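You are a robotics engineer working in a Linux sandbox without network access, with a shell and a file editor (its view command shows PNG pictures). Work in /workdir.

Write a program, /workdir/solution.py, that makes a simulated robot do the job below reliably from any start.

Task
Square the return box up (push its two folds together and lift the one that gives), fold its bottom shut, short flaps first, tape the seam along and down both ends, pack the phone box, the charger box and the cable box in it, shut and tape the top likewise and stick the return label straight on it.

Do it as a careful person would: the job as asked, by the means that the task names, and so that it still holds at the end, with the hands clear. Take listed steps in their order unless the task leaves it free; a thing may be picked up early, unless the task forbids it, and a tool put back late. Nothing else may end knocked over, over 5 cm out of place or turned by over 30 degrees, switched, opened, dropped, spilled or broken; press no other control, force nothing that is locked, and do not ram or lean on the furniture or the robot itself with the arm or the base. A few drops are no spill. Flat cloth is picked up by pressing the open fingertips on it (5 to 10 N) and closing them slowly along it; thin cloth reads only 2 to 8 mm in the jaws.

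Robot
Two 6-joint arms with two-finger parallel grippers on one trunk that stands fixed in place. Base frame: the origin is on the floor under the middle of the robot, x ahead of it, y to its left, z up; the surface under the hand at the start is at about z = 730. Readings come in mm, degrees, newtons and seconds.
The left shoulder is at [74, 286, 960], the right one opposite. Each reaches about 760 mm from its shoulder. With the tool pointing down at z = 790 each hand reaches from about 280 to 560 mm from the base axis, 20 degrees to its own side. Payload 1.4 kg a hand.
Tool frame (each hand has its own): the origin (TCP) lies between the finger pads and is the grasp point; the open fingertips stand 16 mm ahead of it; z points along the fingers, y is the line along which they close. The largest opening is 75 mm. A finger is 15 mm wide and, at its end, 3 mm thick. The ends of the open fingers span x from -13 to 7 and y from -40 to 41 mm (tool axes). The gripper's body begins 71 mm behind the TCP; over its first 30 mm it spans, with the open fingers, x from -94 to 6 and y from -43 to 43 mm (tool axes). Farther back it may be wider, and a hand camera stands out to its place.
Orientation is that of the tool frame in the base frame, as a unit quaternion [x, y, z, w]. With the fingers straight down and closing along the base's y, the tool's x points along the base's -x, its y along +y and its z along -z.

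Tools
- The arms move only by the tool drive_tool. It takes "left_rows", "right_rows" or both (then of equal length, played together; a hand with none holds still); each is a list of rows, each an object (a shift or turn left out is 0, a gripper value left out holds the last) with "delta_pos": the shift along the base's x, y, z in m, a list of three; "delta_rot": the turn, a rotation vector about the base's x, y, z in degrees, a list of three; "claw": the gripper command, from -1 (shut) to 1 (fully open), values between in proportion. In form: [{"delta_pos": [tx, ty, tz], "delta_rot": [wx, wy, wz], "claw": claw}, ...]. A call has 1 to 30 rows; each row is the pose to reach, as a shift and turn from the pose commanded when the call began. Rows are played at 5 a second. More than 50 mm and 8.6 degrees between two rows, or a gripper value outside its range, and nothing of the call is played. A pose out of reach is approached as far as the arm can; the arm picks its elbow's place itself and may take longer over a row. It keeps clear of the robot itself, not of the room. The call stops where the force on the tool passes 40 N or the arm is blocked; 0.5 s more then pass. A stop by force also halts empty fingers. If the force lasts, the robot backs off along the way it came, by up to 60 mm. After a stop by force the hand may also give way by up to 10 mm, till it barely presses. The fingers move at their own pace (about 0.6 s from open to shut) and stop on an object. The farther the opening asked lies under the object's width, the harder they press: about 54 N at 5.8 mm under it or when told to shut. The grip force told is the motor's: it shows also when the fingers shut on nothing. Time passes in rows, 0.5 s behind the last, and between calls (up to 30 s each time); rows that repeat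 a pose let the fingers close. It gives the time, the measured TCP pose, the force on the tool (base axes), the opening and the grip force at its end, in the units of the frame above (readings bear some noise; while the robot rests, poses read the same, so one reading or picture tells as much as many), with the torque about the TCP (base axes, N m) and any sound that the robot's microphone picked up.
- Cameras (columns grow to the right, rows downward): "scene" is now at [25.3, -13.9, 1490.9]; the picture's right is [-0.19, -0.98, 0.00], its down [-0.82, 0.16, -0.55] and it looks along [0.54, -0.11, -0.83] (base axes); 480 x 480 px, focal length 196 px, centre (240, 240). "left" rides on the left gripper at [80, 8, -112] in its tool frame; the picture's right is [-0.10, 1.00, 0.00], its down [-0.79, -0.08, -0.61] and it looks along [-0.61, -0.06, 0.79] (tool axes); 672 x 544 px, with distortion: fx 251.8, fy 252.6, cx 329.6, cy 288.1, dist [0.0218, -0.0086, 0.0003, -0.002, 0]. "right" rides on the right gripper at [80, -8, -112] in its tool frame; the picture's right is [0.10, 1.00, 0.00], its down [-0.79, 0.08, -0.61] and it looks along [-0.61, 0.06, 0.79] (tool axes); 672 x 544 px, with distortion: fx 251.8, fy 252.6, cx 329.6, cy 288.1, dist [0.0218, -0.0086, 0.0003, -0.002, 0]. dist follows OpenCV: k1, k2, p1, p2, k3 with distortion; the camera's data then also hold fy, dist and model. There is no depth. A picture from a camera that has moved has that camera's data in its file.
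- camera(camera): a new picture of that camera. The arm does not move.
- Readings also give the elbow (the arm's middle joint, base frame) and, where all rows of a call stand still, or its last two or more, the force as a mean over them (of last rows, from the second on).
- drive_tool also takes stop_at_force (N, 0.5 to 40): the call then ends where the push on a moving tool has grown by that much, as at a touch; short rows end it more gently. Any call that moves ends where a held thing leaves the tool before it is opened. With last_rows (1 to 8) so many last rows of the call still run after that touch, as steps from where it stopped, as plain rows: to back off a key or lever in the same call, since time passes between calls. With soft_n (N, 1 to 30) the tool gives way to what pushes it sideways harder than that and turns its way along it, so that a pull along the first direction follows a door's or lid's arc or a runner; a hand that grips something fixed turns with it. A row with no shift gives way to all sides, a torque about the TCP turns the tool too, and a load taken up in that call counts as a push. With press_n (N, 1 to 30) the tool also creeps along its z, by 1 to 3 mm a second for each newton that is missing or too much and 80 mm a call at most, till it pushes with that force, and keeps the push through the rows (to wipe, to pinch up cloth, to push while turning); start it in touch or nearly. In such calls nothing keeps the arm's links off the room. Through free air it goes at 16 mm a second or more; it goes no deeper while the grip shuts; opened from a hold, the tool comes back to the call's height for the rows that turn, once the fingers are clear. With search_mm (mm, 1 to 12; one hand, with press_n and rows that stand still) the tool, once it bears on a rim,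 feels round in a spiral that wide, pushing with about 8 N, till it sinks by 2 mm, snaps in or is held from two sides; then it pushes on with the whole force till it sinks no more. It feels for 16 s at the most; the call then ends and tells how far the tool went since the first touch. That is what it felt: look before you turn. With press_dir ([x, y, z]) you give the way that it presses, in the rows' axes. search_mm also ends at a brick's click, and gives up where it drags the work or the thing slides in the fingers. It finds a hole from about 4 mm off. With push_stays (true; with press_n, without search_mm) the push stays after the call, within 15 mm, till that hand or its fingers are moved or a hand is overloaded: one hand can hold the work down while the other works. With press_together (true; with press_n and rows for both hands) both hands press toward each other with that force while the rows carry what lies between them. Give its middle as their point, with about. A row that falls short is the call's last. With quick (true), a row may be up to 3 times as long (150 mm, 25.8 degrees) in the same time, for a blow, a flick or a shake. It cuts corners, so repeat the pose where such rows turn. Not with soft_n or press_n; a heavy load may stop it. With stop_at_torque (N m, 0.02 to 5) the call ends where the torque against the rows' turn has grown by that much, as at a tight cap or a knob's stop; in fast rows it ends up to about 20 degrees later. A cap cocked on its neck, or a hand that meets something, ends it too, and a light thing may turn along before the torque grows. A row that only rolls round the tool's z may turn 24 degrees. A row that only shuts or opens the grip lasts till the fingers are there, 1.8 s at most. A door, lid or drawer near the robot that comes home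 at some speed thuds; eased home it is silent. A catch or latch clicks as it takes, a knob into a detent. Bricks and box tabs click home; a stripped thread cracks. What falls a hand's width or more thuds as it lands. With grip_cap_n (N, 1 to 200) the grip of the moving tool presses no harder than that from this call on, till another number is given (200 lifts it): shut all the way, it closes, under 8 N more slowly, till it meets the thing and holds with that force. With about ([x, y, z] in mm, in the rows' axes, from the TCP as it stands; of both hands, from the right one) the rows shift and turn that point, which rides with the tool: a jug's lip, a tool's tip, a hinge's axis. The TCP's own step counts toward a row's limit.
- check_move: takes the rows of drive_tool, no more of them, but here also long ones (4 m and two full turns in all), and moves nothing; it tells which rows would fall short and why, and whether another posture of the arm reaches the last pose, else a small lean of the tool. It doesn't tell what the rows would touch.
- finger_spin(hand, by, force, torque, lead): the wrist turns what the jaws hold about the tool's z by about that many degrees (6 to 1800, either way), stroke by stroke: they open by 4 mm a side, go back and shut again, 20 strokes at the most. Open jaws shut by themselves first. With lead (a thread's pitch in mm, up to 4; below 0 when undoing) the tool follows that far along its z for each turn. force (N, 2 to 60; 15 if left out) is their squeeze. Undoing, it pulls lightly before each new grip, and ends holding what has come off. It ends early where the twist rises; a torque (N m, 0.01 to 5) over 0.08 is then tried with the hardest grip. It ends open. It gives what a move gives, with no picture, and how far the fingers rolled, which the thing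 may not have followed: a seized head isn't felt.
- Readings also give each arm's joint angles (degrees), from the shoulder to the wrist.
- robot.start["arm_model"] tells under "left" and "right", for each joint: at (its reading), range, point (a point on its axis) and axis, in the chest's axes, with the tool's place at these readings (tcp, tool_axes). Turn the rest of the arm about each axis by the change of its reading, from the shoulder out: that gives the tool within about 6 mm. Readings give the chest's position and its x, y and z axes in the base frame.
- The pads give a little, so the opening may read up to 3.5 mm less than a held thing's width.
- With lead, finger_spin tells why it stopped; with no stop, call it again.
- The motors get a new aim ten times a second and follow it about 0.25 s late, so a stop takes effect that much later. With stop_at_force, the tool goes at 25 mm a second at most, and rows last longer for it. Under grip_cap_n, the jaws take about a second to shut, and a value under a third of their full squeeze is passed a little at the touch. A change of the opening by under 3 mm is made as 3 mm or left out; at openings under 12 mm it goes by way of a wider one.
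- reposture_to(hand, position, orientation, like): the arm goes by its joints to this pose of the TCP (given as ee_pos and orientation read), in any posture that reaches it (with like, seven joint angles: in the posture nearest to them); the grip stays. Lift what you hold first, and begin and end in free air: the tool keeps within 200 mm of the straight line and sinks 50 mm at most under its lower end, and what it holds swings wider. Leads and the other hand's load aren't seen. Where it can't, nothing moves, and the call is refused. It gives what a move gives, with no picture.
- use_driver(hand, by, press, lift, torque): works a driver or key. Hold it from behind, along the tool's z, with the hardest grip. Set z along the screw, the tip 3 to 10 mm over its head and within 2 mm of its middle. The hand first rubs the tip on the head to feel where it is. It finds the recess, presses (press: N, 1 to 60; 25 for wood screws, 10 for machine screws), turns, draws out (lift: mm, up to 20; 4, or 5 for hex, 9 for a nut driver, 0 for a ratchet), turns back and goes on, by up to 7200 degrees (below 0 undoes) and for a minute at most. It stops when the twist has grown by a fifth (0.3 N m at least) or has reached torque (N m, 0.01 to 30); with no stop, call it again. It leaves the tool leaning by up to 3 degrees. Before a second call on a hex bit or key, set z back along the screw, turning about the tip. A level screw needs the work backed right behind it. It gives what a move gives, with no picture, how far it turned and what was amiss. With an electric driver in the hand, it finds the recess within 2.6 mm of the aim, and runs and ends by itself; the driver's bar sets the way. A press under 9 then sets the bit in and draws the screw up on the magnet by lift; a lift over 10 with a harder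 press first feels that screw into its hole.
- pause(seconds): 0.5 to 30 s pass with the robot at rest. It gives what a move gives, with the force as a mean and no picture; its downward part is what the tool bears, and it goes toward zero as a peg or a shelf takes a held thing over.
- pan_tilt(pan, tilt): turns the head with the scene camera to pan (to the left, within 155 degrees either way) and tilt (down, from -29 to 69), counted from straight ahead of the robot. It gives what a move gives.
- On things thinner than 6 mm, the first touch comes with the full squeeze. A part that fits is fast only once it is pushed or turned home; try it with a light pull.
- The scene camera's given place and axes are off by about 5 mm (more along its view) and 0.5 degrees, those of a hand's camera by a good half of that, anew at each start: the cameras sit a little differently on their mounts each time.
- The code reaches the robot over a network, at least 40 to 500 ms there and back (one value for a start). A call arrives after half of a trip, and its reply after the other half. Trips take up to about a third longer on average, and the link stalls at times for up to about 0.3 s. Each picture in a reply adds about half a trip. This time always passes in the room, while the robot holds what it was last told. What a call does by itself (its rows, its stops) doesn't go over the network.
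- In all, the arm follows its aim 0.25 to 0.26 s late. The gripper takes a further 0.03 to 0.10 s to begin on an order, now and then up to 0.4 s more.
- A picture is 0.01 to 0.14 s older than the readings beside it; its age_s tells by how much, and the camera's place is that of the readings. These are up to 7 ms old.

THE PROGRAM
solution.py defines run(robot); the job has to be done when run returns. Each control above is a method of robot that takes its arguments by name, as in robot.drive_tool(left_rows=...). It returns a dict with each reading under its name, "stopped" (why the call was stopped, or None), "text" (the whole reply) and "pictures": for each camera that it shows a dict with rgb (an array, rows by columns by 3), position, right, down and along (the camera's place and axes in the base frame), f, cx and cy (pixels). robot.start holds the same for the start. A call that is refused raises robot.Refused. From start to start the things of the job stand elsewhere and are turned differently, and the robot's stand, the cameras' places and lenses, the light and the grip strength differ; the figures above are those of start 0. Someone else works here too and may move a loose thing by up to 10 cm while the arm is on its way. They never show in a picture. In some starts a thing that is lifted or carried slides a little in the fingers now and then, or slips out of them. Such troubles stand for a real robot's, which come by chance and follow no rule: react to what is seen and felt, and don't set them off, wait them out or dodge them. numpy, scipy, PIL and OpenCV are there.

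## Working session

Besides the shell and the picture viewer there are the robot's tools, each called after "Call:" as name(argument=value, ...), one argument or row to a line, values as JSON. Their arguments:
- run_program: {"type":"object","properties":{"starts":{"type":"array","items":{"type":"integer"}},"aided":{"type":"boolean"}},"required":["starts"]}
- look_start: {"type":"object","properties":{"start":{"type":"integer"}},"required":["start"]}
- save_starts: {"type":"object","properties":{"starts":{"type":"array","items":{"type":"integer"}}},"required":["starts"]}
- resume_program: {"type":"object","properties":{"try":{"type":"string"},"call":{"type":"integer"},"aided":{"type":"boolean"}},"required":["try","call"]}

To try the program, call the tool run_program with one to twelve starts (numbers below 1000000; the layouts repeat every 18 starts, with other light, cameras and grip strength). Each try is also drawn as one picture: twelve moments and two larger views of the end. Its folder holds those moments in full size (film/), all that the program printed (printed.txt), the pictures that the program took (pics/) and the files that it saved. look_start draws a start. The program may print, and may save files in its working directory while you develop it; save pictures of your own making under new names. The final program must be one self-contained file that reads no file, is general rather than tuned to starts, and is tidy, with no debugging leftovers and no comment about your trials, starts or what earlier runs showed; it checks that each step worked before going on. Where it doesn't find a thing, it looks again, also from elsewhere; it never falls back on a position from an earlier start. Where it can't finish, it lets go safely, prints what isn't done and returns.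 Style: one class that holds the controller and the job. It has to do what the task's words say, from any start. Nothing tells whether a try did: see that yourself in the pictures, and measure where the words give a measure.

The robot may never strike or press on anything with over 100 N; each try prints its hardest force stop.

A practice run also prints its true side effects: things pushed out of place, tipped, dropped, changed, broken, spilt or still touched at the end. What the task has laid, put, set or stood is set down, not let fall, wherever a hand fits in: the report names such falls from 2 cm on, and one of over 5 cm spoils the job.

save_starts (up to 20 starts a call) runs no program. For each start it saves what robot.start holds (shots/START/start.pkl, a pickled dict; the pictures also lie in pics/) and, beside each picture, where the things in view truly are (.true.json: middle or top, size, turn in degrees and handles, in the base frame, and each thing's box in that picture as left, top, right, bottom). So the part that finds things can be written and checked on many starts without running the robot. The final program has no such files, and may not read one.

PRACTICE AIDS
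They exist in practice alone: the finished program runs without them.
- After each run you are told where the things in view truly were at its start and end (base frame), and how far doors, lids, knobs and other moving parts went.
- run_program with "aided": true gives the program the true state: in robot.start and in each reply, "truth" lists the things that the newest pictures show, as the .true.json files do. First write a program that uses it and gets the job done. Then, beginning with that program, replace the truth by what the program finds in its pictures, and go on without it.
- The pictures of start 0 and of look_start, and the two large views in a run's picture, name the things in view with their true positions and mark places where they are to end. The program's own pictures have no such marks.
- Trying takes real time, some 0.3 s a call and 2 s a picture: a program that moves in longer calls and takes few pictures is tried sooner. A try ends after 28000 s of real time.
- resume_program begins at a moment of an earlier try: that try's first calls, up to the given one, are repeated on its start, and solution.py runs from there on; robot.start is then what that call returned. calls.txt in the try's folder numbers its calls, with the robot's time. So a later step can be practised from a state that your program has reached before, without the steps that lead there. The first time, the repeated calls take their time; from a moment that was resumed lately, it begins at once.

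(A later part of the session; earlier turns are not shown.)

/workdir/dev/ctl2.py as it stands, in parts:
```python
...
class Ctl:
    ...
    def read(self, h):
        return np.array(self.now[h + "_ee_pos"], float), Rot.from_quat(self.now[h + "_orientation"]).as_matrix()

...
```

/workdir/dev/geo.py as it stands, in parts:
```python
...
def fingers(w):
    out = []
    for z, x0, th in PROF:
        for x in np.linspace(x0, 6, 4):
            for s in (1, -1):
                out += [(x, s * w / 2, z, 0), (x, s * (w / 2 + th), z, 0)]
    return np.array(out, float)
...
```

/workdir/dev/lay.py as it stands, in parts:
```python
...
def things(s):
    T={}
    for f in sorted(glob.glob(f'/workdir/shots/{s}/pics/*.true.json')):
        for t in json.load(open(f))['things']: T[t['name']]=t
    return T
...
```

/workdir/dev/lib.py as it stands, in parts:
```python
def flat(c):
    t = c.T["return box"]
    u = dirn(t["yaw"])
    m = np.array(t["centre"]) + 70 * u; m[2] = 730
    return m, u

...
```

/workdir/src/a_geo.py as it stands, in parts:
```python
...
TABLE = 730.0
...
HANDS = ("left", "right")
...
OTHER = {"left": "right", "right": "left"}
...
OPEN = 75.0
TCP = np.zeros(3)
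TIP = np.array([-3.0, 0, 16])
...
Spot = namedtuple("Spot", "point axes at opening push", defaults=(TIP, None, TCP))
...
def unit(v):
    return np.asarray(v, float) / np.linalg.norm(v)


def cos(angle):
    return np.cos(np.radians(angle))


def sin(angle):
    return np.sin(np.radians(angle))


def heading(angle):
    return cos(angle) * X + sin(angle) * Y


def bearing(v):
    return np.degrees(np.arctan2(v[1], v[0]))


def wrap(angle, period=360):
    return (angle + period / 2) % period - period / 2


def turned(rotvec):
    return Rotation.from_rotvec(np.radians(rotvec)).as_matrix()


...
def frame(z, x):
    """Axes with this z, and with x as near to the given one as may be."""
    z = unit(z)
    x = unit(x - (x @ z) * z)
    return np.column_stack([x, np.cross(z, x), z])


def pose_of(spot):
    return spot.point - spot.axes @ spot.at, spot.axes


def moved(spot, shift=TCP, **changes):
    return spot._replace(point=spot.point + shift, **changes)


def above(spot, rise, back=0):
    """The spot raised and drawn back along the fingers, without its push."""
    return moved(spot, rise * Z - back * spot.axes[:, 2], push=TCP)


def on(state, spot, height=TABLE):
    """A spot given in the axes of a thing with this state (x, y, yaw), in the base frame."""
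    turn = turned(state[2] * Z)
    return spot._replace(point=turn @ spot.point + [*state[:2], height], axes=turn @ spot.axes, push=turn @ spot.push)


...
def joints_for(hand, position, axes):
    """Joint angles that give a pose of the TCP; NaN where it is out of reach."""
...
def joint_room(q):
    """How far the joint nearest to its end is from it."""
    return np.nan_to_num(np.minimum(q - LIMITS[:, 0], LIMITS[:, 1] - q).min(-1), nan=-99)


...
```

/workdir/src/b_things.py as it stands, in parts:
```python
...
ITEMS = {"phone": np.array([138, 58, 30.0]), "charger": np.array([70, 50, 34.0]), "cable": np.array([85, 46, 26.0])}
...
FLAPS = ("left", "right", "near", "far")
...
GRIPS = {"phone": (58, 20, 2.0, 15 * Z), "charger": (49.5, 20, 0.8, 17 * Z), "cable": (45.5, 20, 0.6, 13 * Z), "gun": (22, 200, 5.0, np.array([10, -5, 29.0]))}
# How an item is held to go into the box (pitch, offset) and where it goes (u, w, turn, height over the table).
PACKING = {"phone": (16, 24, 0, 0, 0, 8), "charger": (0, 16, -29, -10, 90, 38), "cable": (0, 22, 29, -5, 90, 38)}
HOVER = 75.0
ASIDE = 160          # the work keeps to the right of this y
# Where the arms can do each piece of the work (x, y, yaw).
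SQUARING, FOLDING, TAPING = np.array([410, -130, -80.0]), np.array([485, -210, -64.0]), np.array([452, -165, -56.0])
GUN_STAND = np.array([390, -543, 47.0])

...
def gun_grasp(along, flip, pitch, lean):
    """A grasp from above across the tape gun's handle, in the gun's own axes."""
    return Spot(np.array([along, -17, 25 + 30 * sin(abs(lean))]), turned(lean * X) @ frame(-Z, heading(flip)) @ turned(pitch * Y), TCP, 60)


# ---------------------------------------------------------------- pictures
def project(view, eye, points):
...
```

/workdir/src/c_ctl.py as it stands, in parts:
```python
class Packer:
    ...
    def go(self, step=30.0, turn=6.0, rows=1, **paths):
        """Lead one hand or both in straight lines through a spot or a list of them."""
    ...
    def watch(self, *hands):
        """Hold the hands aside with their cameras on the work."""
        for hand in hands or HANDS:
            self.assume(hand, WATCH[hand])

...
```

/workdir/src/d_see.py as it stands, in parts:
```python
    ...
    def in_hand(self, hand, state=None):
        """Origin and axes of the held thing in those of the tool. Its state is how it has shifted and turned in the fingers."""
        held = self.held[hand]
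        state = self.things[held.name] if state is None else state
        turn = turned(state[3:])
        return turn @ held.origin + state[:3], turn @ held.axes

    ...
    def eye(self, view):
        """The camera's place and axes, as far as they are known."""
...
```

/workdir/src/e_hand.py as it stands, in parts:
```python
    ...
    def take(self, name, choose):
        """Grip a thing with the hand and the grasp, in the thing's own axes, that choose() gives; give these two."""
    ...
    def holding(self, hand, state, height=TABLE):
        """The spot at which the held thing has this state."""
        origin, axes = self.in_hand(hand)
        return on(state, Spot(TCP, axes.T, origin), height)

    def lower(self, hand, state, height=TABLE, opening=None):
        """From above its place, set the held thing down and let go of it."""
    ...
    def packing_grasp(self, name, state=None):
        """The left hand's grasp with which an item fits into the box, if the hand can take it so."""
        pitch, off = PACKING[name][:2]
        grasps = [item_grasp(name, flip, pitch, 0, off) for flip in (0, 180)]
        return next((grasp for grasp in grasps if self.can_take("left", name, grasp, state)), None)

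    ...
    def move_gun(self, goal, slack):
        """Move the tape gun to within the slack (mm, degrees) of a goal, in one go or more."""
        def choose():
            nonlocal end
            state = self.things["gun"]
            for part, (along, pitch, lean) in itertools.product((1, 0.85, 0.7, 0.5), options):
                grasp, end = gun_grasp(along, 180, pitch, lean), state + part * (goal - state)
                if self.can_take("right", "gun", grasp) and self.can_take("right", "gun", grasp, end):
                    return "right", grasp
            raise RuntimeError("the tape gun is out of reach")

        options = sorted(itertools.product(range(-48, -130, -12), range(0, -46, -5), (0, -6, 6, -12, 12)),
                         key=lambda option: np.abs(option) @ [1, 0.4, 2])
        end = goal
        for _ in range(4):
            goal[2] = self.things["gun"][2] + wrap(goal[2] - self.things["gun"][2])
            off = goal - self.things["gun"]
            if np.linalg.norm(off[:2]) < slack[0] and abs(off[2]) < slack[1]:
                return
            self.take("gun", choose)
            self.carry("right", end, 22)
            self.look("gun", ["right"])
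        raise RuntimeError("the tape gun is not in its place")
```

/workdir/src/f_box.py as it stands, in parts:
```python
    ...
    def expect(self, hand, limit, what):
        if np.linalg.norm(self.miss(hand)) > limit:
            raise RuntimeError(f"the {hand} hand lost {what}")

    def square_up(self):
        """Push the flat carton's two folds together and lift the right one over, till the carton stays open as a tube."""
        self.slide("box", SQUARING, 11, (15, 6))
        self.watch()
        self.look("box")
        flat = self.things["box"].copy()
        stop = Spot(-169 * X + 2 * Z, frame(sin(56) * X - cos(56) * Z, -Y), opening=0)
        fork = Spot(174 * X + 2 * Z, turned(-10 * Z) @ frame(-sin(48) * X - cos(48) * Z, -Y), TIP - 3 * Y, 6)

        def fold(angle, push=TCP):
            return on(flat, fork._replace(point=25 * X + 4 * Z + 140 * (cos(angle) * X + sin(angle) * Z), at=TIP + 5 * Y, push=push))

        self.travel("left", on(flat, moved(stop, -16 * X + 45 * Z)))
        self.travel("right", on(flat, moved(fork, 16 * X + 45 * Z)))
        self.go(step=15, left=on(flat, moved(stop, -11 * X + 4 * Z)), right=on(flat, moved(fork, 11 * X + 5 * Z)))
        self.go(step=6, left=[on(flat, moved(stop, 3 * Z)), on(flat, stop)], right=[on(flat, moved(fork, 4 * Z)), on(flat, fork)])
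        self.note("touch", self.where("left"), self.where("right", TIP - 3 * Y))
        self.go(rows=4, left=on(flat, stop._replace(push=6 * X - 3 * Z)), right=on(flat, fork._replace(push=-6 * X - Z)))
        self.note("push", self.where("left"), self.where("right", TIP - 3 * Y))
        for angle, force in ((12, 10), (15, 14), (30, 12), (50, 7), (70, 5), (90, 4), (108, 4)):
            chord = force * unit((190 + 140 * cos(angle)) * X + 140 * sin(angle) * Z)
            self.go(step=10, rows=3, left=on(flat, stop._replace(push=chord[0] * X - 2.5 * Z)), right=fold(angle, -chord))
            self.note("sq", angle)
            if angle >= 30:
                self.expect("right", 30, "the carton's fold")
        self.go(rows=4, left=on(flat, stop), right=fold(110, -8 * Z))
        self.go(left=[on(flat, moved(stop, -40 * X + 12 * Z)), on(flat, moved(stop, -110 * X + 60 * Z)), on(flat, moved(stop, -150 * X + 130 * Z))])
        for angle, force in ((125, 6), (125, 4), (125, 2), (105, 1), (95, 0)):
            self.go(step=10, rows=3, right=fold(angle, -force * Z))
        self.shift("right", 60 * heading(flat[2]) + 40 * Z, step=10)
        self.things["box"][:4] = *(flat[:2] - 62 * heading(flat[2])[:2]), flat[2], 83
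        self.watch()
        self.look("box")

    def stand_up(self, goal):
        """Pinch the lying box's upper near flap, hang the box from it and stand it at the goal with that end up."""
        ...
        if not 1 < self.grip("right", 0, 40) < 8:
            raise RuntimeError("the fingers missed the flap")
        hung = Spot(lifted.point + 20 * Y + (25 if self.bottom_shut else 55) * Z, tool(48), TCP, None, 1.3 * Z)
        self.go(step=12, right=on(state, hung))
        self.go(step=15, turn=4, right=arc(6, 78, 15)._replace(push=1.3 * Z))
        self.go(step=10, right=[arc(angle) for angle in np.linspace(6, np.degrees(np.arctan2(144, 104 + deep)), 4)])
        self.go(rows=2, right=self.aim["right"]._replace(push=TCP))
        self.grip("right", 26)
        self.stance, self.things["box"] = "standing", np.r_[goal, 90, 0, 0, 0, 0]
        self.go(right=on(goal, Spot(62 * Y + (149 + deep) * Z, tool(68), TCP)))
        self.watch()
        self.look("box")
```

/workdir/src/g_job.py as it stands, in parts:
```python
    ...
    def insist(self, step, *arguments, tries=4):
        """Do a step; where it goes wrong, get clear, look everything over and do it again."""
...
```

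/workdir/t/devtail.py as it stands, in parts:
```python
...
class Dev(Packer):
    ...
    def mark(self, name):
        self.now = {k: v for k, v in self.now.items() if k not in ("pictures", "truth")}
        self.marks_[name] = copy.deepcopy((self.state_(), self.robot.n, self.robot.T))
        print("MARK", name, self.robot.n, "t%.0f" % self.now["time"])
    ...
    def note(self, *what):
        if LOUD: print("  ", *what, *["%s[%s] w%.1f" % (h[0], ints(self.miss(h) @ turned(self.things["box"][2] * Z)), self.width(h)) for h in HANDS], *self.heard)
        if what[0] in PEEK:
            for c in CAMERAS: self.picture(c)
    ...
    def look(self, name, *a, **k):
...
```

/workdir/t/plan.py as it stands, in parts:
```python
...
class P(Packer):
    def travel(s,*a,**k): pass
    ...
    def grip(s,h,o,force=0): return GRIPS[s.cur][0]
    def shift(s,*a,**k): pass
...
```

View /workdir/tmp/a.png

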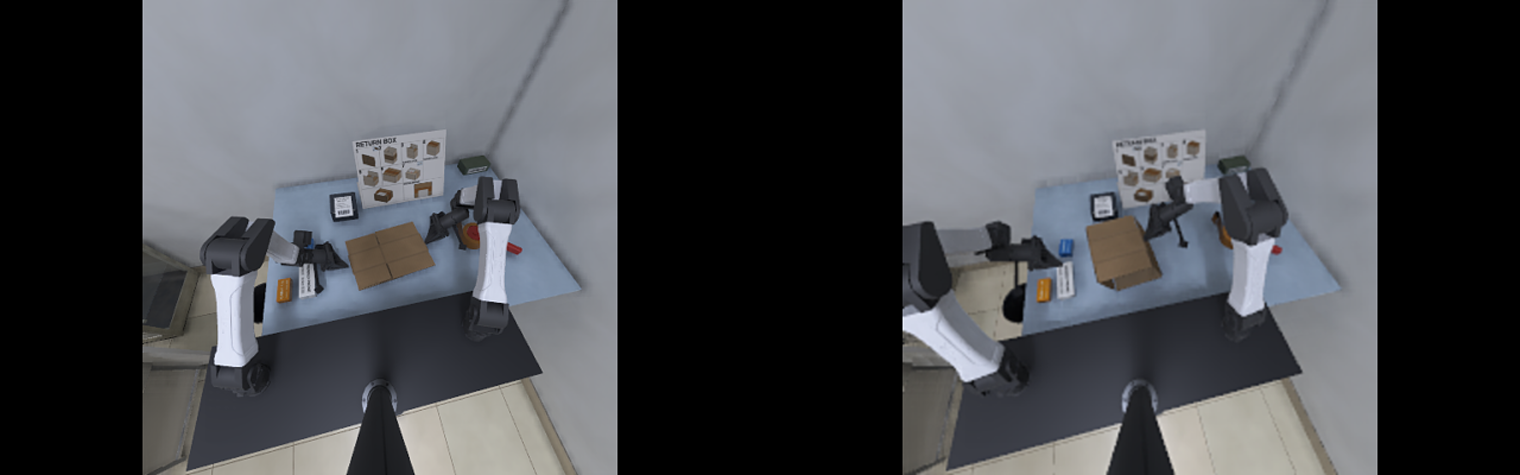

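```bash
cd /workdir; grep -h "^free\|^a1[24]" runs/019*/printed.txt | cut -c1-200; grep -h "stood" runs/0[67]*/printed.txt | tail -3 | cut -c1-200; grep -h "" runs/080_start7/printed.txt | head -30 | cut -c1-170
```

```text
a12 r [ 398. -240.  762.] err [-0.  3. -1.] F [ 0.3 -8.5  0.7] w 5.4
a125 r [408. -23. 850.] err [-2.  2.  1.] F [-0.   1.   6.4] w 6.3
a146 r [411.   6. 823.] err [-0. -4. 11.] F [-0.9 -4.6  7.8] w 5.7
a146 #51 in [376.0, 21.0, 803.0] -94.0 front [416.0, 18.0, 732.0] -94.0 0 walls 135 45 135 bot lrfb 0 0 0 0 top 0 0 0 ?
a125 r [407. -28. 838.] err [ -3.  -2. -11.] F [-0.2  0.8 -0. ] w 6.0
free #56 in [378.0, 30.0, 803.0] -93.0 front [418.0, 27.0, 732.0] -93.0 0 walls 85 94 ? bot lrfb 0 0 0 0 top 0 ? 0 0
stood #247 [376.  26. 777.] u az -125 el -0 v [ 0. -0.  1.] walls 90 90 90 bot lrfb 90 ? ? 90 top 0 0 1 1
box #281 [352. -37. 777.] u az -124 el 0 v [0. 0. 1.] walls 90 90 90 bot lrfb ? 90 90 ? top 0 0 1 1
pinch l [307.  34. 869.] err [-0.  0.  2.] F [0.3 0.1 0.8] w 2.7
box #289 [ 480. -210.  778.] u az -63 el -0 v [-0. -0.  1.] walls 90 90 90 bot lrfb 90 90 90 90 top 0 0 1 -1
MARK dragged call 289
a50 l [ 401. -215.  870.] err [-0.  0.  2.] F [-1.3  3.1  0.7] w 2.4
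a50 r [ 462. -280.  853.] err [-1. -0. -6.] F [ 1.8 -3.1  2. ] w 0.0
 #295 [ 480. -210.  778.] u az -62 el 0 v [-0. -0.  1.] walls 90 90 90 bot lrfb 90 90 ? 90 top 0 57 1 0
a105 l [ 401. -214.  870.] err [0. 1. 2.] F [-0.1  1.   0.7] w 2.4
a105 r [ 459. -273.  811.] err [ 4. -7.  2.] F [-0.5 -0.2  5.1] w 0.0
 #297 [ 480. -210.  778.] u az -62 el 0 v [-0. -0.  1.] walls 90 90 90 bot lrfb ? 90 90 90 top 0 105 1 0
box #302 [ 480. -210.  778.] u az -62 el 0 v [-0. -0.  1.] walls 90 90 90 bot lrfb 90 90 90 90 top 0 55 1 0
MARK one call 302
a25 l [ 402. -167.  878.] err [ 1. -0.  5.] F [-2.6  5.4  3. ] w 0.0
a25 r [ 440. -289.  863.] err [-0.  2.  1.] F [ 1.3 -2.2  0.4] w 2.7
 #307 [ 482. -210.  778.] u az -63 el 0 v [-0. -0.  1.] walls 90 90 90 bot lrfb 90 90 90 90 top 19 55 1 -1
a50 l [ 412. -188.  863.] err [ 1. -3.  4.] F [-1.7  3.   3.8] w 0.0
a50 r [ 440. -289.  863.] err [-0.  2.  1.] F [ 0.9 -1.6  0.5] w 2.7
 #309 [ 482. -210.  778.] u az -63 el 0 v [-0.  0.  1.] walls 90 90 90 bot lrfb 90 90 90 90 top 48 55 1 -1
a100 l [ 415. -195.  806.] err [-4.  5. -8.] F [-0.7  1.3  4.2] w 0.0
a100 r [ 441. -291.  864.] err [ 0. -0.  1.] F [-0.1  0.2  0.5] w 2.7
 #311 [ 482. -210.  778.] u az -63 el -0 v [-0. -0.  1.] walls 90 90 90 bot lrfb 90 90 90 90 top 113 55 1 -1
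box #315 [ 481. -208.  778.] u az -63 el 0 v [-0.  0.  1.] walls 90 90 90 bot lrfb 90 90 90 90 top 118 55 1 -1
held r [ 505. -197.  811.] err [-3. -3. -6.] F [ 0.3 -0.1  5.2] w 74.7
held #319 [ 477. -204.  777.] u az -66 el -0 v [0. 0. 1.] walls 90 90 90 bot lrfb 90 90 90 90 top 104 106 0 -1
MARK shorts call 319
box #320 [ 477. -204.  777.] u az -66 el -0 v [0. 0. 1.] walls 90 90 90 bot lrfb 90 90 90 90 top 104 106 0 -1
turned l [ 428. -145.  838.] err [-0.  1.  3.] F [-0.3  0.8  1.7] w 2.4
 #325 [ 478. -204.  777.] u az -67 el 0 v [0. 0. 1.] walls 90 90 90 bot lrfb 90 90 90 90 top 105 106 0 75
box #332 [ 484. -213.  778.] u az -65 el 0 v [-0.  0.  1.] walls 90 90 90 bot lrfb 90 90 90 90 top 86 86 0 40
turned l [ 474. -137.  837.] err [1. 1. 2.] F [ 0.7 -0.4  2.7] w 2.7
```

```bash
cd /workdir/src; python3 - <<'E'
def sub(f,a,b):
    s=open(f).read(); assert a in s,(f,a); open(f,'w').write(s.replace(a,b,1))
s=open('f_box.py').read()
i=s.index('        self.go(step=15, left=on(flat, moved(stop, -11'); j=s.index('        for angle, force in ((12, 10)')
s=s[:i]+'''        self.go(step=15, left=on(flat, moved(stop, -12 * X + 3 * Z)), right=on(flat, moved(fork, 12 * X + 3 * Z)))
        for away, inward, down in ((12, 0, 2), (12, 0, 2), (0, 1, 2.5), (0, 6, 3)):
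            self.go(rows=4, left=on(flat, moved(stop, -away * X, push=inward * X - down * Z)),
                    right=on(flat, moved(fork, away * X, push=-inward * X - 1.5 * Z)))
            self.note("touch")
'''+s[j:]
s=s.replace('''        self.go(left=[on(flat, moved(stop, -40 * X + 12 * Z)), on(flat, moved(stop, -110 * X + 60 * Z)), on(flat, moved(stop, -150 * X + 130 * Z))])
        for angle, force in ((125, 6), (125, 4), (125, 2), (105, 1), (95, 0)):''','''        self.go(left=[on(flat, moved(stop, -away * X + rise * Z)) for away, rise in ((25, 30), (90, 85), (160, 140))])
        for angle, force in ((125, 6), (144, 4), (144, 4), (125, 2), (105, 1), (95, 0)):''')
s=s.replace('''*(flat[:2] - 62 * heading(flat[2])[:2]), flat[2], 83''','''*(flat[:2] - 64 * heading(flat[2])[:2]), flat[2], 85''')
s=s.replace('''np.r_[goal, 90, 0, 0, 0, 0]''','''np.r_[goal, state[3], 0, 0, 0, 0]''')
s+='''
    def rim(self, spot, state=None):
        """A spot given from the middle of the standing box's rim, in the base frame. A skewed box is taken as squared up on its near wall."""
        if state is None:
            x, y, yaw, skew = self.things["box"][:4]
            state = np.array([x, y, yaw]) + 72 * (heading(yaw + 90) - heading(yaw + skew))
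        return on(state, spot, TABLE + (90 if self.bottom_shut else 158))

    def flap(self, name):
        return self.things["box"][4 + FLAPS.index(name)]

    def set_flaps(self, **angles):
        for name, angle in angles.items():
            self.things["box"][4 + FLAPS.index(name)] = angle

    def pinch(self, hand, spot):
        """Close the fingers on a flap."""
        self.go(step=20, **{hand: spot})
        if not 1 < self.grip(hand, 0) < 8:
            raise RuntimeError("the fingers missed the flap")

    def unpinch(self, hand, rise=25, back=60):
        self.go(rows=2, **{hand: self.aim[hand]._replace(push=TCP, opening=None)})
        self.grip(hand, 30)
        self.go(**{hand: above(self.aim[hand]._replace(opening=None), rise, back)})

    def press_short(self, side, upto, holder):
        """Push a short flap over with closed fingers, while the other hand steadies the box."""
        hand, angles = OTHER[holder], np.arange(0, upto + 1, 5)
        pushes = [short_spot(side, angle, force=np.interp(angle, (0, 25, 40, 65, 95), (0, 5, 6, 6, 4.3))) for angle in angles]
        brace = side * heading(self.things["box"][2])
        holds = [self.aim[holder]._replace(opening=0, push=np.interp(angle, (0, 20, 45, 75), (0, 3.4, 3, 0)) * brace) for angle in angles]
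        self.go(rows=2, **{hand: [self.rim(spot) for spot in pushes], holder: holds})
        self.note("short")
        self.expect(hand, 20, "the short flap")

    def crease_right(self):
        """Overbend the right flap, so that it stays leaning in."""
        steady = self.rim(Spot(np.array([-45, -72, 58.0]), frame(X - Z, -X), TCP, 45))
        self.travel("left", above(steady, 25, 60))
        self.travel("right", self.rim(moved(short_spot(1, 0, 22, lean=0.45), 10 * X + 50 * Z)))
        self.pinch("left", steady)
        self.go(step=20, right=self.rim(short_spot(1, 0, 18)))
        self.press_short(1, 105, "left")
        self.go(right=[self.rim(short_spot(1, angle)) for angle in (100, 85, 70, 55)] + [self.rim(short_spot(1, 0, -20, 100, lean=0.35))])
        self.unpinch("left")
        self.things["box"][:4] = *self.rim(Spot(TCP, np.eye(3))).point[:2], self.things["box"][2], 90
        self.set_flaps(right=55)

    def fold_shorts(self):
        """Fold the left flap in, and hold both short flaps down under the right hand's open fingers."""
        steady = self.rim(Spot(np.array([45, -72, 58.0]), frame(0.3 * X - Z, -X), TCP, 45))
        self.travel("right", above(steady, 60))
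        self.travel("left", self.rim(above(short_spot(-1, 0, 25), 50)))
        self.go(step=20, left=self.rim(short_spot(-1, 0, 25)))
        self.pinch("right", steady)
        self.press_short(-1, 100, "right")
        self.go(left=[self.rim(short_spot(-1, 100, rho=rho, force=245 / rho)) for rho in (50, 44, 38)])
        self.unpinch("right", 55, 0)
        astride = [moved(short_spot(1, angle, force=np.interp(angle, (50, 100), (0, 3.4)), lean=0.45), 77 * Y - 38 * X, opening=OPEN)
                   for angle in range(30, 101, 5)]
        self.go(right=[self.rim(spot) for spot in (above(astride[0], 55), *astride)])
        hold = Spot(30 * Y - 2 * Z, astride[0].axes, push=-6.9 * Z)
        self.go(step=15, left=moved(self.aim["left"], 70 * Z - 60 * heading(self.things["box"][2]), push=TCP), right=self.rim(hold))
        self.note("held")
        self.expect("right", 20, "the short flaps")
        self.set_flaps(left=100, right=100)

    def fold_long(self, side, goal):
        """Pinch a long flap (-1 near, 1 far) at its left end, overbend it, and draw the box by it to the goal."""
        name = "near" if side < 0 else "far"
        self.travel("left", self.rim(above(long_spot(side, self.flap(name)), 0, 55)))
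        self.pinch("left", self.rim(long_spot(side, self.flap(name))))
        self.go(left=[self.rim(long_spot(side, angle)._replace(opening=0, push=-3 * Z)) for angle in np.linspace(self.flap(name), 76, 17)[1:]])
        self.set_flaps(**{name: 76})
        self.note("long")
        if side < 0:
            self.shift("right", 100 * Z, step=25)
            self.watch("right")
        else:
            self.go(rows=15, left=self.aim["left"])
        leaning = [long_spot(side, angle)._replace(opening=0) for angle in np.linspace(76, 42, 6)[1:]]
        self.go(left=[self.rim(spot) for spot in leaning])
        self.go(step=10, turn=3, left=self.rim(leaning[-1], goal))
        self.things["box"][:3] = goal
        self.set_flaps(left=86, right=86, **{name: 42})
        self.unpinch("left", 0, 55)

    def see_box(self):
        self.watch()
        self.look("box")

    def crease(self):
        """Fold the upper flaps in, the short ones first, so far that they stay leaning in."""
        if self.flap("near") < 25:
            if self.flap("right") < 30:
                self.crease_right()
                self.see_box()
            if self.flap("right") < 30:
                raise RuntimeError("the right flap springs back")
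            self.fold_shorts()
            self.fold_long(-1, FOLDING)
            self.see_box()
        if self.flap("far") < 25 <= self.flap("near"):
            self.fold_long(1, TAPING)
            self.see_box()
        if min(self.things["box"][4:]) < 25:
            raise RuntimeError("a flap springs back")

    # ------------------------------------------------------------ the tape
    def roller(self, along, rise, tilt, onward=0, down=0):
        """The gun's roller so far along the seam from right to left and so high over the top, pushing on and down."""
        origin, axes = self.in_hand("right")
        gun = frame(-Y, sin(tilt) * X - cos(tilt) * Z)
        return self.rim(Spot(-along * X + (6 + rise) * Z, gun @ axes.T, origin + axes @ ROLLER, None, -onward * X - down * Z))

    def roll(self, *pose, step=10, **options):
        self.go(step=step, right=self.roller(*pose), **options)
        self.note("roll", pose)

    def hold_longs(self):
        """Press both long flaps shut under the left hand's two fingertips."""
        def hold(rise, opening=OPEN, force=0, along=-60):
            return self.rim(Spot(along * X + (8 + rise) * Z, frame(sin(42) * X - cos(42) * Z, -X), np.array([3, 0, 16.0]), opening, -force * Z))

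        self.travel("left", hold(85, along=-80))
        self.go(step=15, left=[hold(60), hold(35)])
        self.go(left=[hold(35 - 33 * t, OPEN - 32 * t, 8 * t) for t in np.linspace(0, 1, 10)[1:]] + [hold(2, 39, 9), hold(2, 36, 10), hold(2, 32, 10.3)])
        self.note("hold")
        self.expect("left", 20, "the long flaps")
        self.set_flaps(left=92, right=92, near=88, far=88)

    def tape(self):
        """Lay one strip of tape up the right end, along the seam and down the left end, and cut it."""
        tail = 46 if self.bottom_shut else 57
        self.take("gun", lambda: ("right", gun_grasp(-48, 0, 12, 0)))
        self.shift("right", 200 * Z, step=20)
        self.travel("right", self.roller(-160, 44, -20))
        self.go(right=self.roller(-160, -26, -20))
        self.hold_longs()
        self.note("ready")
        self.look("box")
        self.roll(-135, 2 - tail, -20, step=25)
        self.roll(-113, -tail, -20, step=5)
        self.roll(-112, -tail, -20, 4.5, rows=6)
        self.roll(-112, -30, -20, 4.5, -2)
        self.roll(-112, 0, -20, 4.5, -2)
        for pose in ((-106, 15, -20, 2, -2), (-85, 16, -20), (-75, 13, -15, 0, 5), (-40, 13, -10, 0, 6), (0, 13, -5, 0, 7)):
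            self.roll(*pose, rows=3)
        aside = Spot(np.array([-40, 52, 6.0]), frame(sin(55) * heading(-40) - cos(55) * Z, -heading(-40)) @ turned(-30 * Z), opening=0)
        self.go(rows=6, left=self.aim["left"]._replace(push=TCP))
        self.shift("left", 30 * Z - 30 * heading(self.things["box"][2]))
        self.go(left=self.rim(moved(aside, 35 * Z - 20 * X)))
        self.go(step=10, left=self.rim(above(aside, 4)))
        self.go(rows=2, left=[self.rim(aside._replace(push=-force * Z)) for force in (5, 9)])
        for pose in ((45, 13, 15, 0, 6), (85, 13, 35, 0, 5), (100, 13, 37, 0, 2), (112, 4, 37)):
            self.roll(*pose, rows=3)
        self.go(left=self.rim(aside._replace(push=-11 * Z - 2 * X)))
        self.roll(111, -14, 42, -3, rows=3)
        self.roll(110, -20, 46, -6.5, rows=3)
        self.roll(110, -40, 50, -6.5, step=6)
        self.heard.clear()
        for tilt in (50, 44, 38, 32):
            self.roll(110, -5 - tail, tilt, -6.5, step=6, turn=3)
            if "snap" in self.heard:
                break
        self.roll(135, 2 - tail, 32, rows=4)
        self.roll(125, 50, 15)
        self.go(rows=4, left=self.rim(aside))
        self.shift("left", 50 * Z - 20 * heading(self.things["box"][2]))
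        self.go(right=self.roller(-100, 84, 0))
        self.travel("right", above(self.holding("right", GUN_STAND), 200))
        self.lower("right", GUN_STAND)
        self.shift("right", 110 * Z)
        self.see_box()

    # ------------------------------------------------------------ turning and packing
    def lay_down(self):
        """Hang the box between two fingertips near its open end, so that it swings over, and set it on its far wall."""
        aslant = frame(unit(Y - Z) - 0.7 * X, 0.15 * X - Y - Z)

        def tips(state, height, away=0, squeeze=0):
            bear = 0.13 * squeeze * Z * (height > 102)
            left = Spot(-(99 + away) * X + height * Z, frame(sin(74) * X - cos(74) * Z, -X), np.array([-11, 0, 16.0]), 0, squeeze * X + bear)
            right = Spot((99 + away) * X - 1.2 * max(0, away - 8) * unit(Y - Z) + height * Z, aslant,
                         np.array([-3, 37.5 * np.sign(aslant[0, 1]), 16]), OPEN, bear - squeeze * X)
            return on(state, left), on(state, right)

        def play(rows, **options):
            self.go(left=[row[0] for row in rows], right=[row[1] for row in rows], **options)

        start = self.things["box"][:3] - 55 * heading(self.things["box"][2] + 90)
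        for hand, spot in zip(HANDS, tips(start, 162, 55)):
            self.travel(hand, spot)
        play([tips(start, 102 + rise, away) for rise, away in ((40, 45), (20, 35), (0, 25), (0, 15), (0, 8), (0, 2))], rows=2)
        play([tips(start, 102, 0, 5)] * 2, rows=5)
        self.note("hung")
        play([tips(start + t * (LYING - start), np.interp(t, np.linspace(0, 1, 5), (102, 142, 169, 182, 179)), 0, 5) for t in np.linspace(0, 1, 17)[1:]], rows=2)
        play([tips(LYING, 128, 0, 5)], step=4)
        self.note("down")
        play([tips(LYING, 128)], rows=4)
        self.stance, self.bottom_shut, self.things["box"] = "lying", True, np.r_[LYING + 14 * heading(LYING[2] + 90), 90, 0, 0, 0, 0]
        play([tips(LYING, 128 + rise, away) for rise, away in ((0, 15), (30, 30), (70, 45))])
        self.see_box()

    def pack(self, name):
        """Put an item into the open box."""
        def choose():
            grasp = self.packing_grasp(name)
            if not grasp:
                raise RuntimeError(f"the {name} cannot be taken where it lies")
            return "left", grasp

        def place(turn):
            origin, axes = self.in_hand("left")
            return np.array([*self.rim(Spot(u * X + w * Y, axes)).point[:2], self.things["box"][2] + turn - bearing(axes[0])])

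        def over(turn):
            return self.holding("left", place(turn), TABLE + 184)

        u, w, turns, floor = PACKING[name][2:]
        self.take(name, choose)
        self.shift("left", HOVER * Z, step=20)
        turn = max(turns, key=lambda turn: joint_room(joints_for("left", *pose_of(over(turn)))))
        self.travel("left", over(turn))
        self.note("over")
        self.look("box")
        self.go(left=over(turn))
        self.lower("left", place(turn), TABLE + floor, ITEMS[name][1] + 8)
        self.note("packed")
        self.shift("left", (175 - floor) * Z, step=25)
        del self.things[name]

    def draw_box(self, goal):
        """Draw the open box to the goal by its near flap."""
        start, grasp = self.things["box"][:3].copy(), Spot(np.array([-45, -77, 58.0]), frame(0.9 * X + 0.2 * Y - Z, -X), TCP, 45)
        self.travel("left", self.rim(above(grasp, 50, 60)))
        self.go(left=self.rim(above(grasp, 10, 50)))
        self.pinch("left", self.rim(grasp))
        self.go(left=[self.rim(grasp._replace(opening=0), state) for state in np.linspace(start, goal, 20)[1:]])
        self.things["box"][:3] = goal
        self.unpinch("left")
        self.see_box()
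'''
s=s.replace('''        self.watch()
        self.look("box")
''','''        self.see_box()
''').replace('''    def see_box(self):
        self.see_box()
''','''    def see_box(self):
        self.watch()
        self.look("box")
''')
open('f_box.py','w').write(s)
sub('b_things.py','''# ---------------------------------------------------------------- pictures''','''def short_spot(side, angle, away=0, rho=57, force=0, lean=0.15):
    """Closed fingertips on the outside of a short flap (-1 left, 1 right), from the middle of the box's rim."""
    along, normal = cos(angle) * Z - side * sin(angle) * X, sin(angle) * Z + side * cos(angle) * X
    tilt = np.interp(angle, (15, 70), (80, 50))
    axes = frame(lean * Y - Z if side > 0 else sin(tilt) * X - cos(tilt) * Z, -Y)
    return Spot(95 * side * X - 48 * Y + rho * along + (5 + away) * normal, axes, TIP, 0, -force * normal)


def long_spot(side, angle):
    """Fingers round the left end of a long flap (-1 near, 1 far), from the middle of the box's rim."""
    along = cos(angle) * Z - side * sin(angle) * Y
    return Spot(72 * side * Y - 89 * X + 4 * Z + 54 * along, frame(cos(18) * X - sin(18) * along, -along), TCP, 45)


# ---------------------------------------------------------------- pictures''')
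sub('b_things.py','''(u, w, turn, height over the table).
PACKING = {"phone": (16, 24, 0, 0, 0, 8), "charger": (0, 16, -29, -10, 90, 38), "cable": (0, 22, 29, -5, 90, 38)}''','''(u, w, headings of the tool's x, height).
PACKING = {"phone": (16, 24, 0, 0, (0, 180), 8), "charger": (0, 16, -29, -10, (-90,), 38), "cable": (0, 22, 29, -5, (-90,), 38)}
ROLLER = np.array([140.5, -49.5, 29])''')
sub('b_things.py','ASIDE = 160 ','ASIDE = 170 ')
sub('b_things.py','''GUN_STAND =''','''LYING, FILLING = np.array([470, -130, -75.0]), np.array([365, -30, -125.0])
GUN_STAND =''')
E
cd ..; cat > t/s1.py <<'E'
RESUME, LOUD, RETRY, PEEK = ("093", "gun"), True, False, ("ready",)
def script(p):
    p.square_up(); p.mark("squared")
    p.stand_up(FOLDING); p.mark("standing")
    p.crease(); p.mark("creased")
    p.tape(); p.mark("taped")
E
./mk s1
```

```text
1575 solution.py
```

Call:
resume_program(
  try="093_start7",
  call=113,
  aided=true,
)

```text
start 7: the program ran to its end; ended at 508 s after 117 calls; force stops 0; side effects: none; picture: runs/095_start7/film.png
truly, at the start (base frame, mm): return box middle [505.0, -211.0, 732.0], turned -106.0 degrees; phone box middle [645.0, 193.0, 745.0], turned 156.0 degrees; return box inside top [467.0, -199.0, 803.0], turned -106.0 degrees; charger box middle [359.0, 53.0, 747.0], turned -37.0 degrees; cable box middle [525.0, 16.0, 743.0], turned -146.0 degrees; return label middle [647.0, 22.0, 805.0], turned -92.0 degrees; return box front bottom flap middle [427.0, -188.0, 732.0], turned to 0.0 degrees (shut 90.0, open 0.0); return box left bottom flap middle [438.0, -165.0, 738.0], turned to 0.0 degrees (shut 90.0, open 0.0); return box back bottom flap middle [388.0, -322.0, 741.0], turned to 0.0 degrees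 (shut 90.0, open 0.0); return box left wall middle [512.0, -187.0, 738.0], turned to 2.0 degrees (shut 90.0, open 0.0); return box back wall middle [466.0, -345.0, 741.0], turned to 178.0 degrees (shut 90.0, open 0.0); return box left top flap middle [587.0, -209.0, 738.0], turned to 0.0 degrees (shut 90.0, open 0.0); return box front top flap middle [583.0, -234.0, 732.0], turned to 0.0 degrees (shut 90.0, open 0.0); return box back top flap middle [544.0, -368.0, 741.0], turned to 0.0 degrees (shut 90.0, open 0.0); label feeder middle [673.0, 21.0, 767.0], turned -92.0 degrees
truly, at the end (base frame, mm): return box middle [402.0, -209.0, 846.0], turned -56.0 degrees; phone box middle [357.0, 201.0, 745.0], turned 180.0 degrees; return box inside top [461.0, -170.0, 886.0], turned -56.0 degrees; charger box middle [500.0, 197.0, 747.0], turned 0.0 degrees; cable box middle [332.0, 288.0, 743.0], turned -1.0 degrees; return label middle [647.0, 22.0, 805.0], turned -92.0 degrees; red tape gun middle [397.0, -634.0, 759.0], turned -4.0 degrees; return box left wall middle [408.0, -89.0, 846.0], turned to 89.6 degrees (shut 90.0, open 0.0); return box left bottom flap middle [428.0, -119.0, 891.0], turned to 85.7 degrees (shut 90.0, open 0.0); return box right wall middle [515.0, -250.0, 846.0], turned to 89.6 degrees (shut 90.0, open 0.0); return box left top flap middle [408.0, -89.0, 769.0], turned to 0.0 degrees (shut 90.0, open 0.0); return box right bottom flap middle [496.0, -221.0, 891.0], turned to 86.1 degrees (shut 90.0, open 0.0); return box front bottom flap middle [420.0, -197.0, 921.0], turned to 37.1 degrees (shut 90.0, open 0.0); return box back bottom flap middle [502.0, -143.0, 919.0], turned to 41.0 degrees (shut 90.0, open 0.0); return box back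 wall middle [522.0, -130.0, 846.0], turned to 90.4 degrees (shut 90.0, open 0.0); return box front top flap middle [402.0, -209.0, 765.0], turned to 0.3 degrees (shut 90.0, open 0.0)
truly, parts that move: return box front bottom flap turns from 90 (shut) to 0 (open) degrees: 0 at the start, -0.5 to 74.4 on the way, 37.1 at the end; return box left bottom flap turns from 90 (shut) to 0 (open) degrees: 0 at the start, 0 to 119.1 on the way, 85.7 at the end; return box back bottom flap turns from 90 (shut) to 0 (open) degrees: 0 at the start, -17.5 to 75.7 on the way, 41 at the end; return box left wall turns from 90 (shut) to 0 (open) degrees: 2 at the start, 2 to 135 on the way, 89.6 at the end; return box back wall turns from 90 (shut) to 0 (open) degrees: 178 at the start, 45 to 178 on the way, 90.4 at the end; return box left top flap turns from 90 (shut) to 0 (open) degrees: 0 at the start, 0 to 0 on the way, 0 at the end; return box front top flap turns from 90 (shut) to 0 (open) degrees: 0 at the start, -0.6 to 6 on the way, 0.3 at the end; return box back top flap turns from 90 (shut) to 0 (open) degrees: 0 at the start, -1.2 to 7 on the way, 0.8 at the end
look#0 box  412 -129 -83 2 0 0 0 0 | err 0 2 0 | exp 0 -2 0 | 0.89 328
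   touch l[-2 0 0] w0.0 r[2 0 1] w5.7
   touch l[-2 -1 0] w0.0 r[2 0 1] w5.7
   touch l[-8 2 -1] w0.0 r[7 1 1] w6.0
   touch l[3 -2 0] w0.0 r[-7 -2 1] w5.7
   sq 12 l[4 -2 1] w0.0 r[-4 -3 -2] w5.4
   sq 15 l[5 -1 2] w0.0 r[-7 -4 2] w5.4
   sq 30 l[3 1 1] w0.0 r[-7 -5 0] w5.7
   sq 50 l[3 1 1] w0.0 r[-4 -4 -1] w5.7
   sq 70 l[2 0 0] w0.0 r[-2 -3 -1] w6.0
   sq 90 l[2 0 0] w0.0 r[-4 -2 1] w6.0
   sq 108 l[2 1 0] w0.0 r[-5 -2 1] w6.0
look#3 box  405 -38 -84 87 1 4 -1 1 | err 0 0 0 0 1 4 -1 1 | exp -1 -27 2 | 0.97 315
MARK squared 146 t301
   bite l[1 0 -4] w0.0 r[1 1 3] w4.2
look#6 box  474 -193 -64 76 -2 1 3 1 | err 1 0 0 0 -2 1 2 -1 | exp 11 -17 0 | 0.86 292
MARK standing 161 t335
   short l[-3 0 -1] w2.4 r[6 2 6] w0.0
look#9 box  471 -179 -65 88 -1 53 2 1 | err 1 1 -1 1 -1 2 2 0 | exp -3 3 1 | 0.87 340
   short l[-5 -2 -8] w0.0 r[0 0 1] w2.4
   held l[1 0 -4] w0.0 r[3 -5 -5] w75.0
   long l[0 0 2] w2.7 r[2 -6 -8] w75.0
look#12 box  486 -200 -64 89 86 84 40 -2 | err 1 0 0 1 -1 0 0 -1 | exp -1 -10 0 | 0.87 294
   long l[1 -1 0] w2.4 r[2 -1 -1] w75.0
look#15 box  462 -167 -57 91 85 84 38 42 | err 0 0 0 1 -1 -2 1 1 | exp -10 2 1 | 0.93 289
MARK creased 222 t490
look#18 gun  391 -538 46 | err 0 4 0 | exp 4 1 0 | 0.82 136
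ERR 230 RuntimeError('stopped in row 1 (right hand): the held thing left the tool; the commanded pose is now the measured one') [('script', 1575), ('tape', 1298), ('travel', 585), ('go', 466), ('play', 494)]
end 230 t508 cpu 5
```

```bash
cd /workdir; python3 - <<'E'
def sub(f,a,b):
    s=open(f).read(); assert a in s,(f,a); open(f,'w').write(s.replace(a,b,1))
sub('src/f_box.py','''        self.take("gun", lambda''','''        self.move_gun(GUN_STAND, (25, 8))
        self.take("gun", lambda''')
sub('src/e_hand.py','''            goal[2] = self.things["gun"][2] + wrap(goal[2] - self.things["gun"][2])
''','''            goal = np.r_[goal[:2], self.things["gun"][2] + wrap(goal[2] - self.things["gun"][2])]
''')
E
cat > t/s1.py <<'E'
RESUME, LOUD, RETRY, PEEK = ("095", "creased"), True, True, ("ready",)
def script(p):
    p.insist(p.tape); p.mark("taped")
    p.lay_down(); p.mark("lying")
    p.stand_up(FILLING); p.mark("upright")
E
./mk s1
```

```text
1575 solution.py
```

Call:
resume_program(
  try="095_start7",
  call=222,
  aided=true,
)

```text
start 7: the program ran to its end; ended at 616 s after 61 calls; force stops 0; side effects: none; picture: runs/096_start7/film.png
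truly, at the start (base frame, mm): return box middle [505.0, -211.0, 732.0], turned -106.0 degrees; phone box middle [645.0, 193.0, 745.0], turned 156.0 degrees; return box inside top [467.0, -199.0, 803.0], turned -106.0 degrees; charger box middle [359.0, 53.0, 747.0], turned -37.0 degrees; cable box middle [525.0, 16.0, 743.0], turned -146.0 degrees; return label middle [647.0, 22.0, 805.0], turned -92.0 degrees; return box front bottom flap middle [427.0, -188.0, 732.0], turned to 0.0 degrees (shut 90.0, open 0.0); return box left bottom flap middle [438.0, -165.0, 738.0], turned to 0.0 degrees (shut 90.0, open 0.0); return box back bottom flap middle [388.0, -322.0, 741.0], turned to 0.0 degrees (shut 90.0, open 0.0); return box left wall middle [512.0, -187.0, 738.0], turned to 2.0 degrees (shut 90.0, open 0.0); return box back wall middle [466.0, -345.0, 741.0], turned to 178.0 degrees (shut 90.0, open 0.0); return box left top flap middle [587.0, -209.0, 738.0], turned to 0.0 degrees (shut 90.0, open 0.0); return box front top flap middle [583.0, -234.0, 732.0], turned to 0.0 degrees (shut 90.0, open 0.0); return box back top flap middle [544.0, -368.0, 741.0], turned to 0.0 degrees (shut 90.0, open 0.0); label feeder middle [673.0, 21.0, 767.0], turned -92.0 degrees
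truly, at the end (base frame, mm): return box middle [403.0, -208.0, 846.0], turned -57.0 degrees; phone box middle [357.0, 201.0, 745.0], turned 180.0 degrees; return box inside top [463.0, -168.0, 886.0], turned -57.0 degrees; charger box middle [500.0, 197.0, 747.0], turned 0.0 degrees; cable box middle [332.0, 288.0, 743.0], turned -1.0 degrees; return label middle [647.0, 22.0, 805.0], turned -92.0 degrees; return box left wall middle [410.0, -87.0, 846.0], turned to 89.9 degrees (shut 90.0, open 0.0); return box left bottom flap middle [430.0, -117.0, 888.0], turned to 89.9 degrees (shut 90.0, open 0.0); return box left top flap middle [410.0, -87.0, 769.0], turned to 0.0 degrees (shut 90.0, open 0.0); return box right bottom flap middle [496.0, -220.0, 888.0], turned to 89.9 degrees (shut 90.0, open 0.0); return box right wall middle [516.0, -249.0, 846.0], turned to 89.9 degrees (shut 90.0, open 0.0); return box front bottom flap middle [433.0, -188.0, 892.0], turned to 90.3 degrees (shut 90.0, open 0.0); return box back bottom flap middle [493.0, -149.0, 892.0], turned to 90.2 degrees (shut 90.0, open 0.0); return box front top flap middle [403.0, -207.0, 765.0], turned to 0.5 degrees (shut 90.0, open 0.0); return box back wall middle [523.0, -129.0, 846.0], turned to 90.1 degrees (shut 90.0, open 0.0); return box right top flap middle [516.0, -250.0, 769.0], turned to 0.0 degrees (shut 90.0, open 0.0)
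truly, parts that move: return box front bottom flap turns from 90 (shut) to 0 (open) degrees: 0 at the start, -0.5 to 90.3 on the way, 90.3 at the end; return box left bottom flap turns from 90 (shut) to 0 (open) degrees: 0 at the start, 0 to 119.1 on the way, 89.9 at the end; return box back bottom flap turns from 90 (shut) to 0 (open) degrees: 0 at the start, -17.5 to 90.2 on the way, 90.2 at the end; return box left wall turns from 90 (shut) to 0 (open) degrees: 2 at the start, 2 to 135 on the way, 89.9 at the end; return box back wall turns from 90 (shut) to 0 (open) degrees: 178 at the start, 45 to 178 on the way, 90.1 at the end; return box left top flap turns from 90 (shut) to 0 (open) degrees: 0 at the start, 0 to 0 on the way, 0 at the end; return box front top flap turns from 90 (shut) to 0 (open) degrees: 0 at the start, -0.6 to 6 on the way, 0.5 at the end; return box back top flap turns from 90 (shut) to 0 (open) degrees: 0 at the start, -1.2 to 7 on the way, 0.7 at the end
look#0 gun  391 -538 46 | err 0 4 0 | exp 4 1 0 | 0.81 136
   hold l[0 0 -2] w32.7 r[1 -1 9] w21.9
   ready l[0 0 -2] w32.7 r[1 -1 9] w21.9
look#4 box  462 -166 -56 91 88 89 88 87 | err -2 1 ? ? -2 ? -2 -3 | exp 0 -2 0 | 0.72 173
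   roll (-135, -55, -20) l[0 0 -2] w32.7 r[-1 0 1] w21.9
   roll (-113, -57, -20) l[0 -1 -2] w32.7 r[3 0 3] w21.9
   roll (-112, -57, -20, 4.5) l[-1 0 -2] w32.7 r[-7 -1 3] w21.9
   roll (-112, -30, -20, 4.5, -2) l[-1 0 -2] w32.7 r[-8 0 7] w21.9 rip
   roll (-112, 0, -20, 4.5, -2) l[-1 0 -2] w32.4 r[-61 -14 20] w21.9 rip rip
   roll (-106, 15, -20, 2, -2) l[-1 0 -2] w32.4 r[-33 -3 16] w21.9 rip rip
   roll (-85, 16, -20) l[-1 0 -2] w32.4 r[0 1 4] w21.9 rip rip
   roll (-75, 13, -15, 0, 5) l[-1 0 -2] w32.4 r[7 -3 -7] w21.9 rip rip
   roll (-40, 13, -10, 0, 6) l[-1 0 -2] w32.4 r[5 -5 -8] w21.9 rip rip rip
   roll (0, 13, -5, 0, 7) l[-2 0 -3] w32.4 r[5 -9 -10] w21.9 rip rip rip rip
   roll (45, 13, 15, 0, 6) l[1 1 6] w0.0 r[-1 -11 -10] w21.9 rip rip rip rip rip
   roll (85, 13, 35, 0, 5) l[1 1 7] w0.0 r[-1 -6 -7] w21.9 rip rip rip rip rip rip
   roll (100, 13, 37, 0, 2) l[1 1 7] w0.0 r[-3 -9 -13] w21.9 rip rip rip rip rip rip
   roll (112, 4, 37) l[1 1 7] w0.0 r[0 2 4] w21.9 rip rip rip rip rip rip
   roll (111, -14, 42, -3) l[-1 2 5] w0.0 r[16 -2 17] w21.9 rip rip rip rip rip rip rip
   roll (110, -20, 46, -6.5) l[-1 2 5] w0.0 r[55 -27 29] w21.9 rip rip rip rip rip rip rip snap
   roll (110, -40, 50, -6.5) l[-1 2 5] w0.0 r[67 -33 48] w21.9 rip rip rip rip rip rip rip snap
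   roll (110, -62, 50, -6.5) l[-1 2 5] w0.0 r[74 -31 68] w21.9
   roll (110, -62, 44, -6.5) l[-1 2 5] w0.0 r[81 -30 68] w21.9
   roll (110, -62, 38, -6.5) l[-1 2 5] w0.0 r[88 -24 67] w21.9
   roll (110, -62, 32, -6.5) l[-1 2 5] w0.0 r[92 -14 67] w21.9
   roll (135, -55, 32) l[-1 2 5] w0.0 r[0 12 15] w21.9 rip
   roll (125, 50, 15) l[-1 2 6] w0.0 r[-1 4 4] w21.9 rip
look#7 box  462 -165 -57 91 88 89 91 90 | err 0 1 0 1 -2 -1 0 0 | exp -1 0 1 | 0.93 295
MARK taped 281 t605
ERR 283 TypeError("Packer.lay_down.<locals>.play() got multiple values for argument 'rows'") [('script', 1574), ('lay_down', 1356)]
end 283 t616 cpu 3
```

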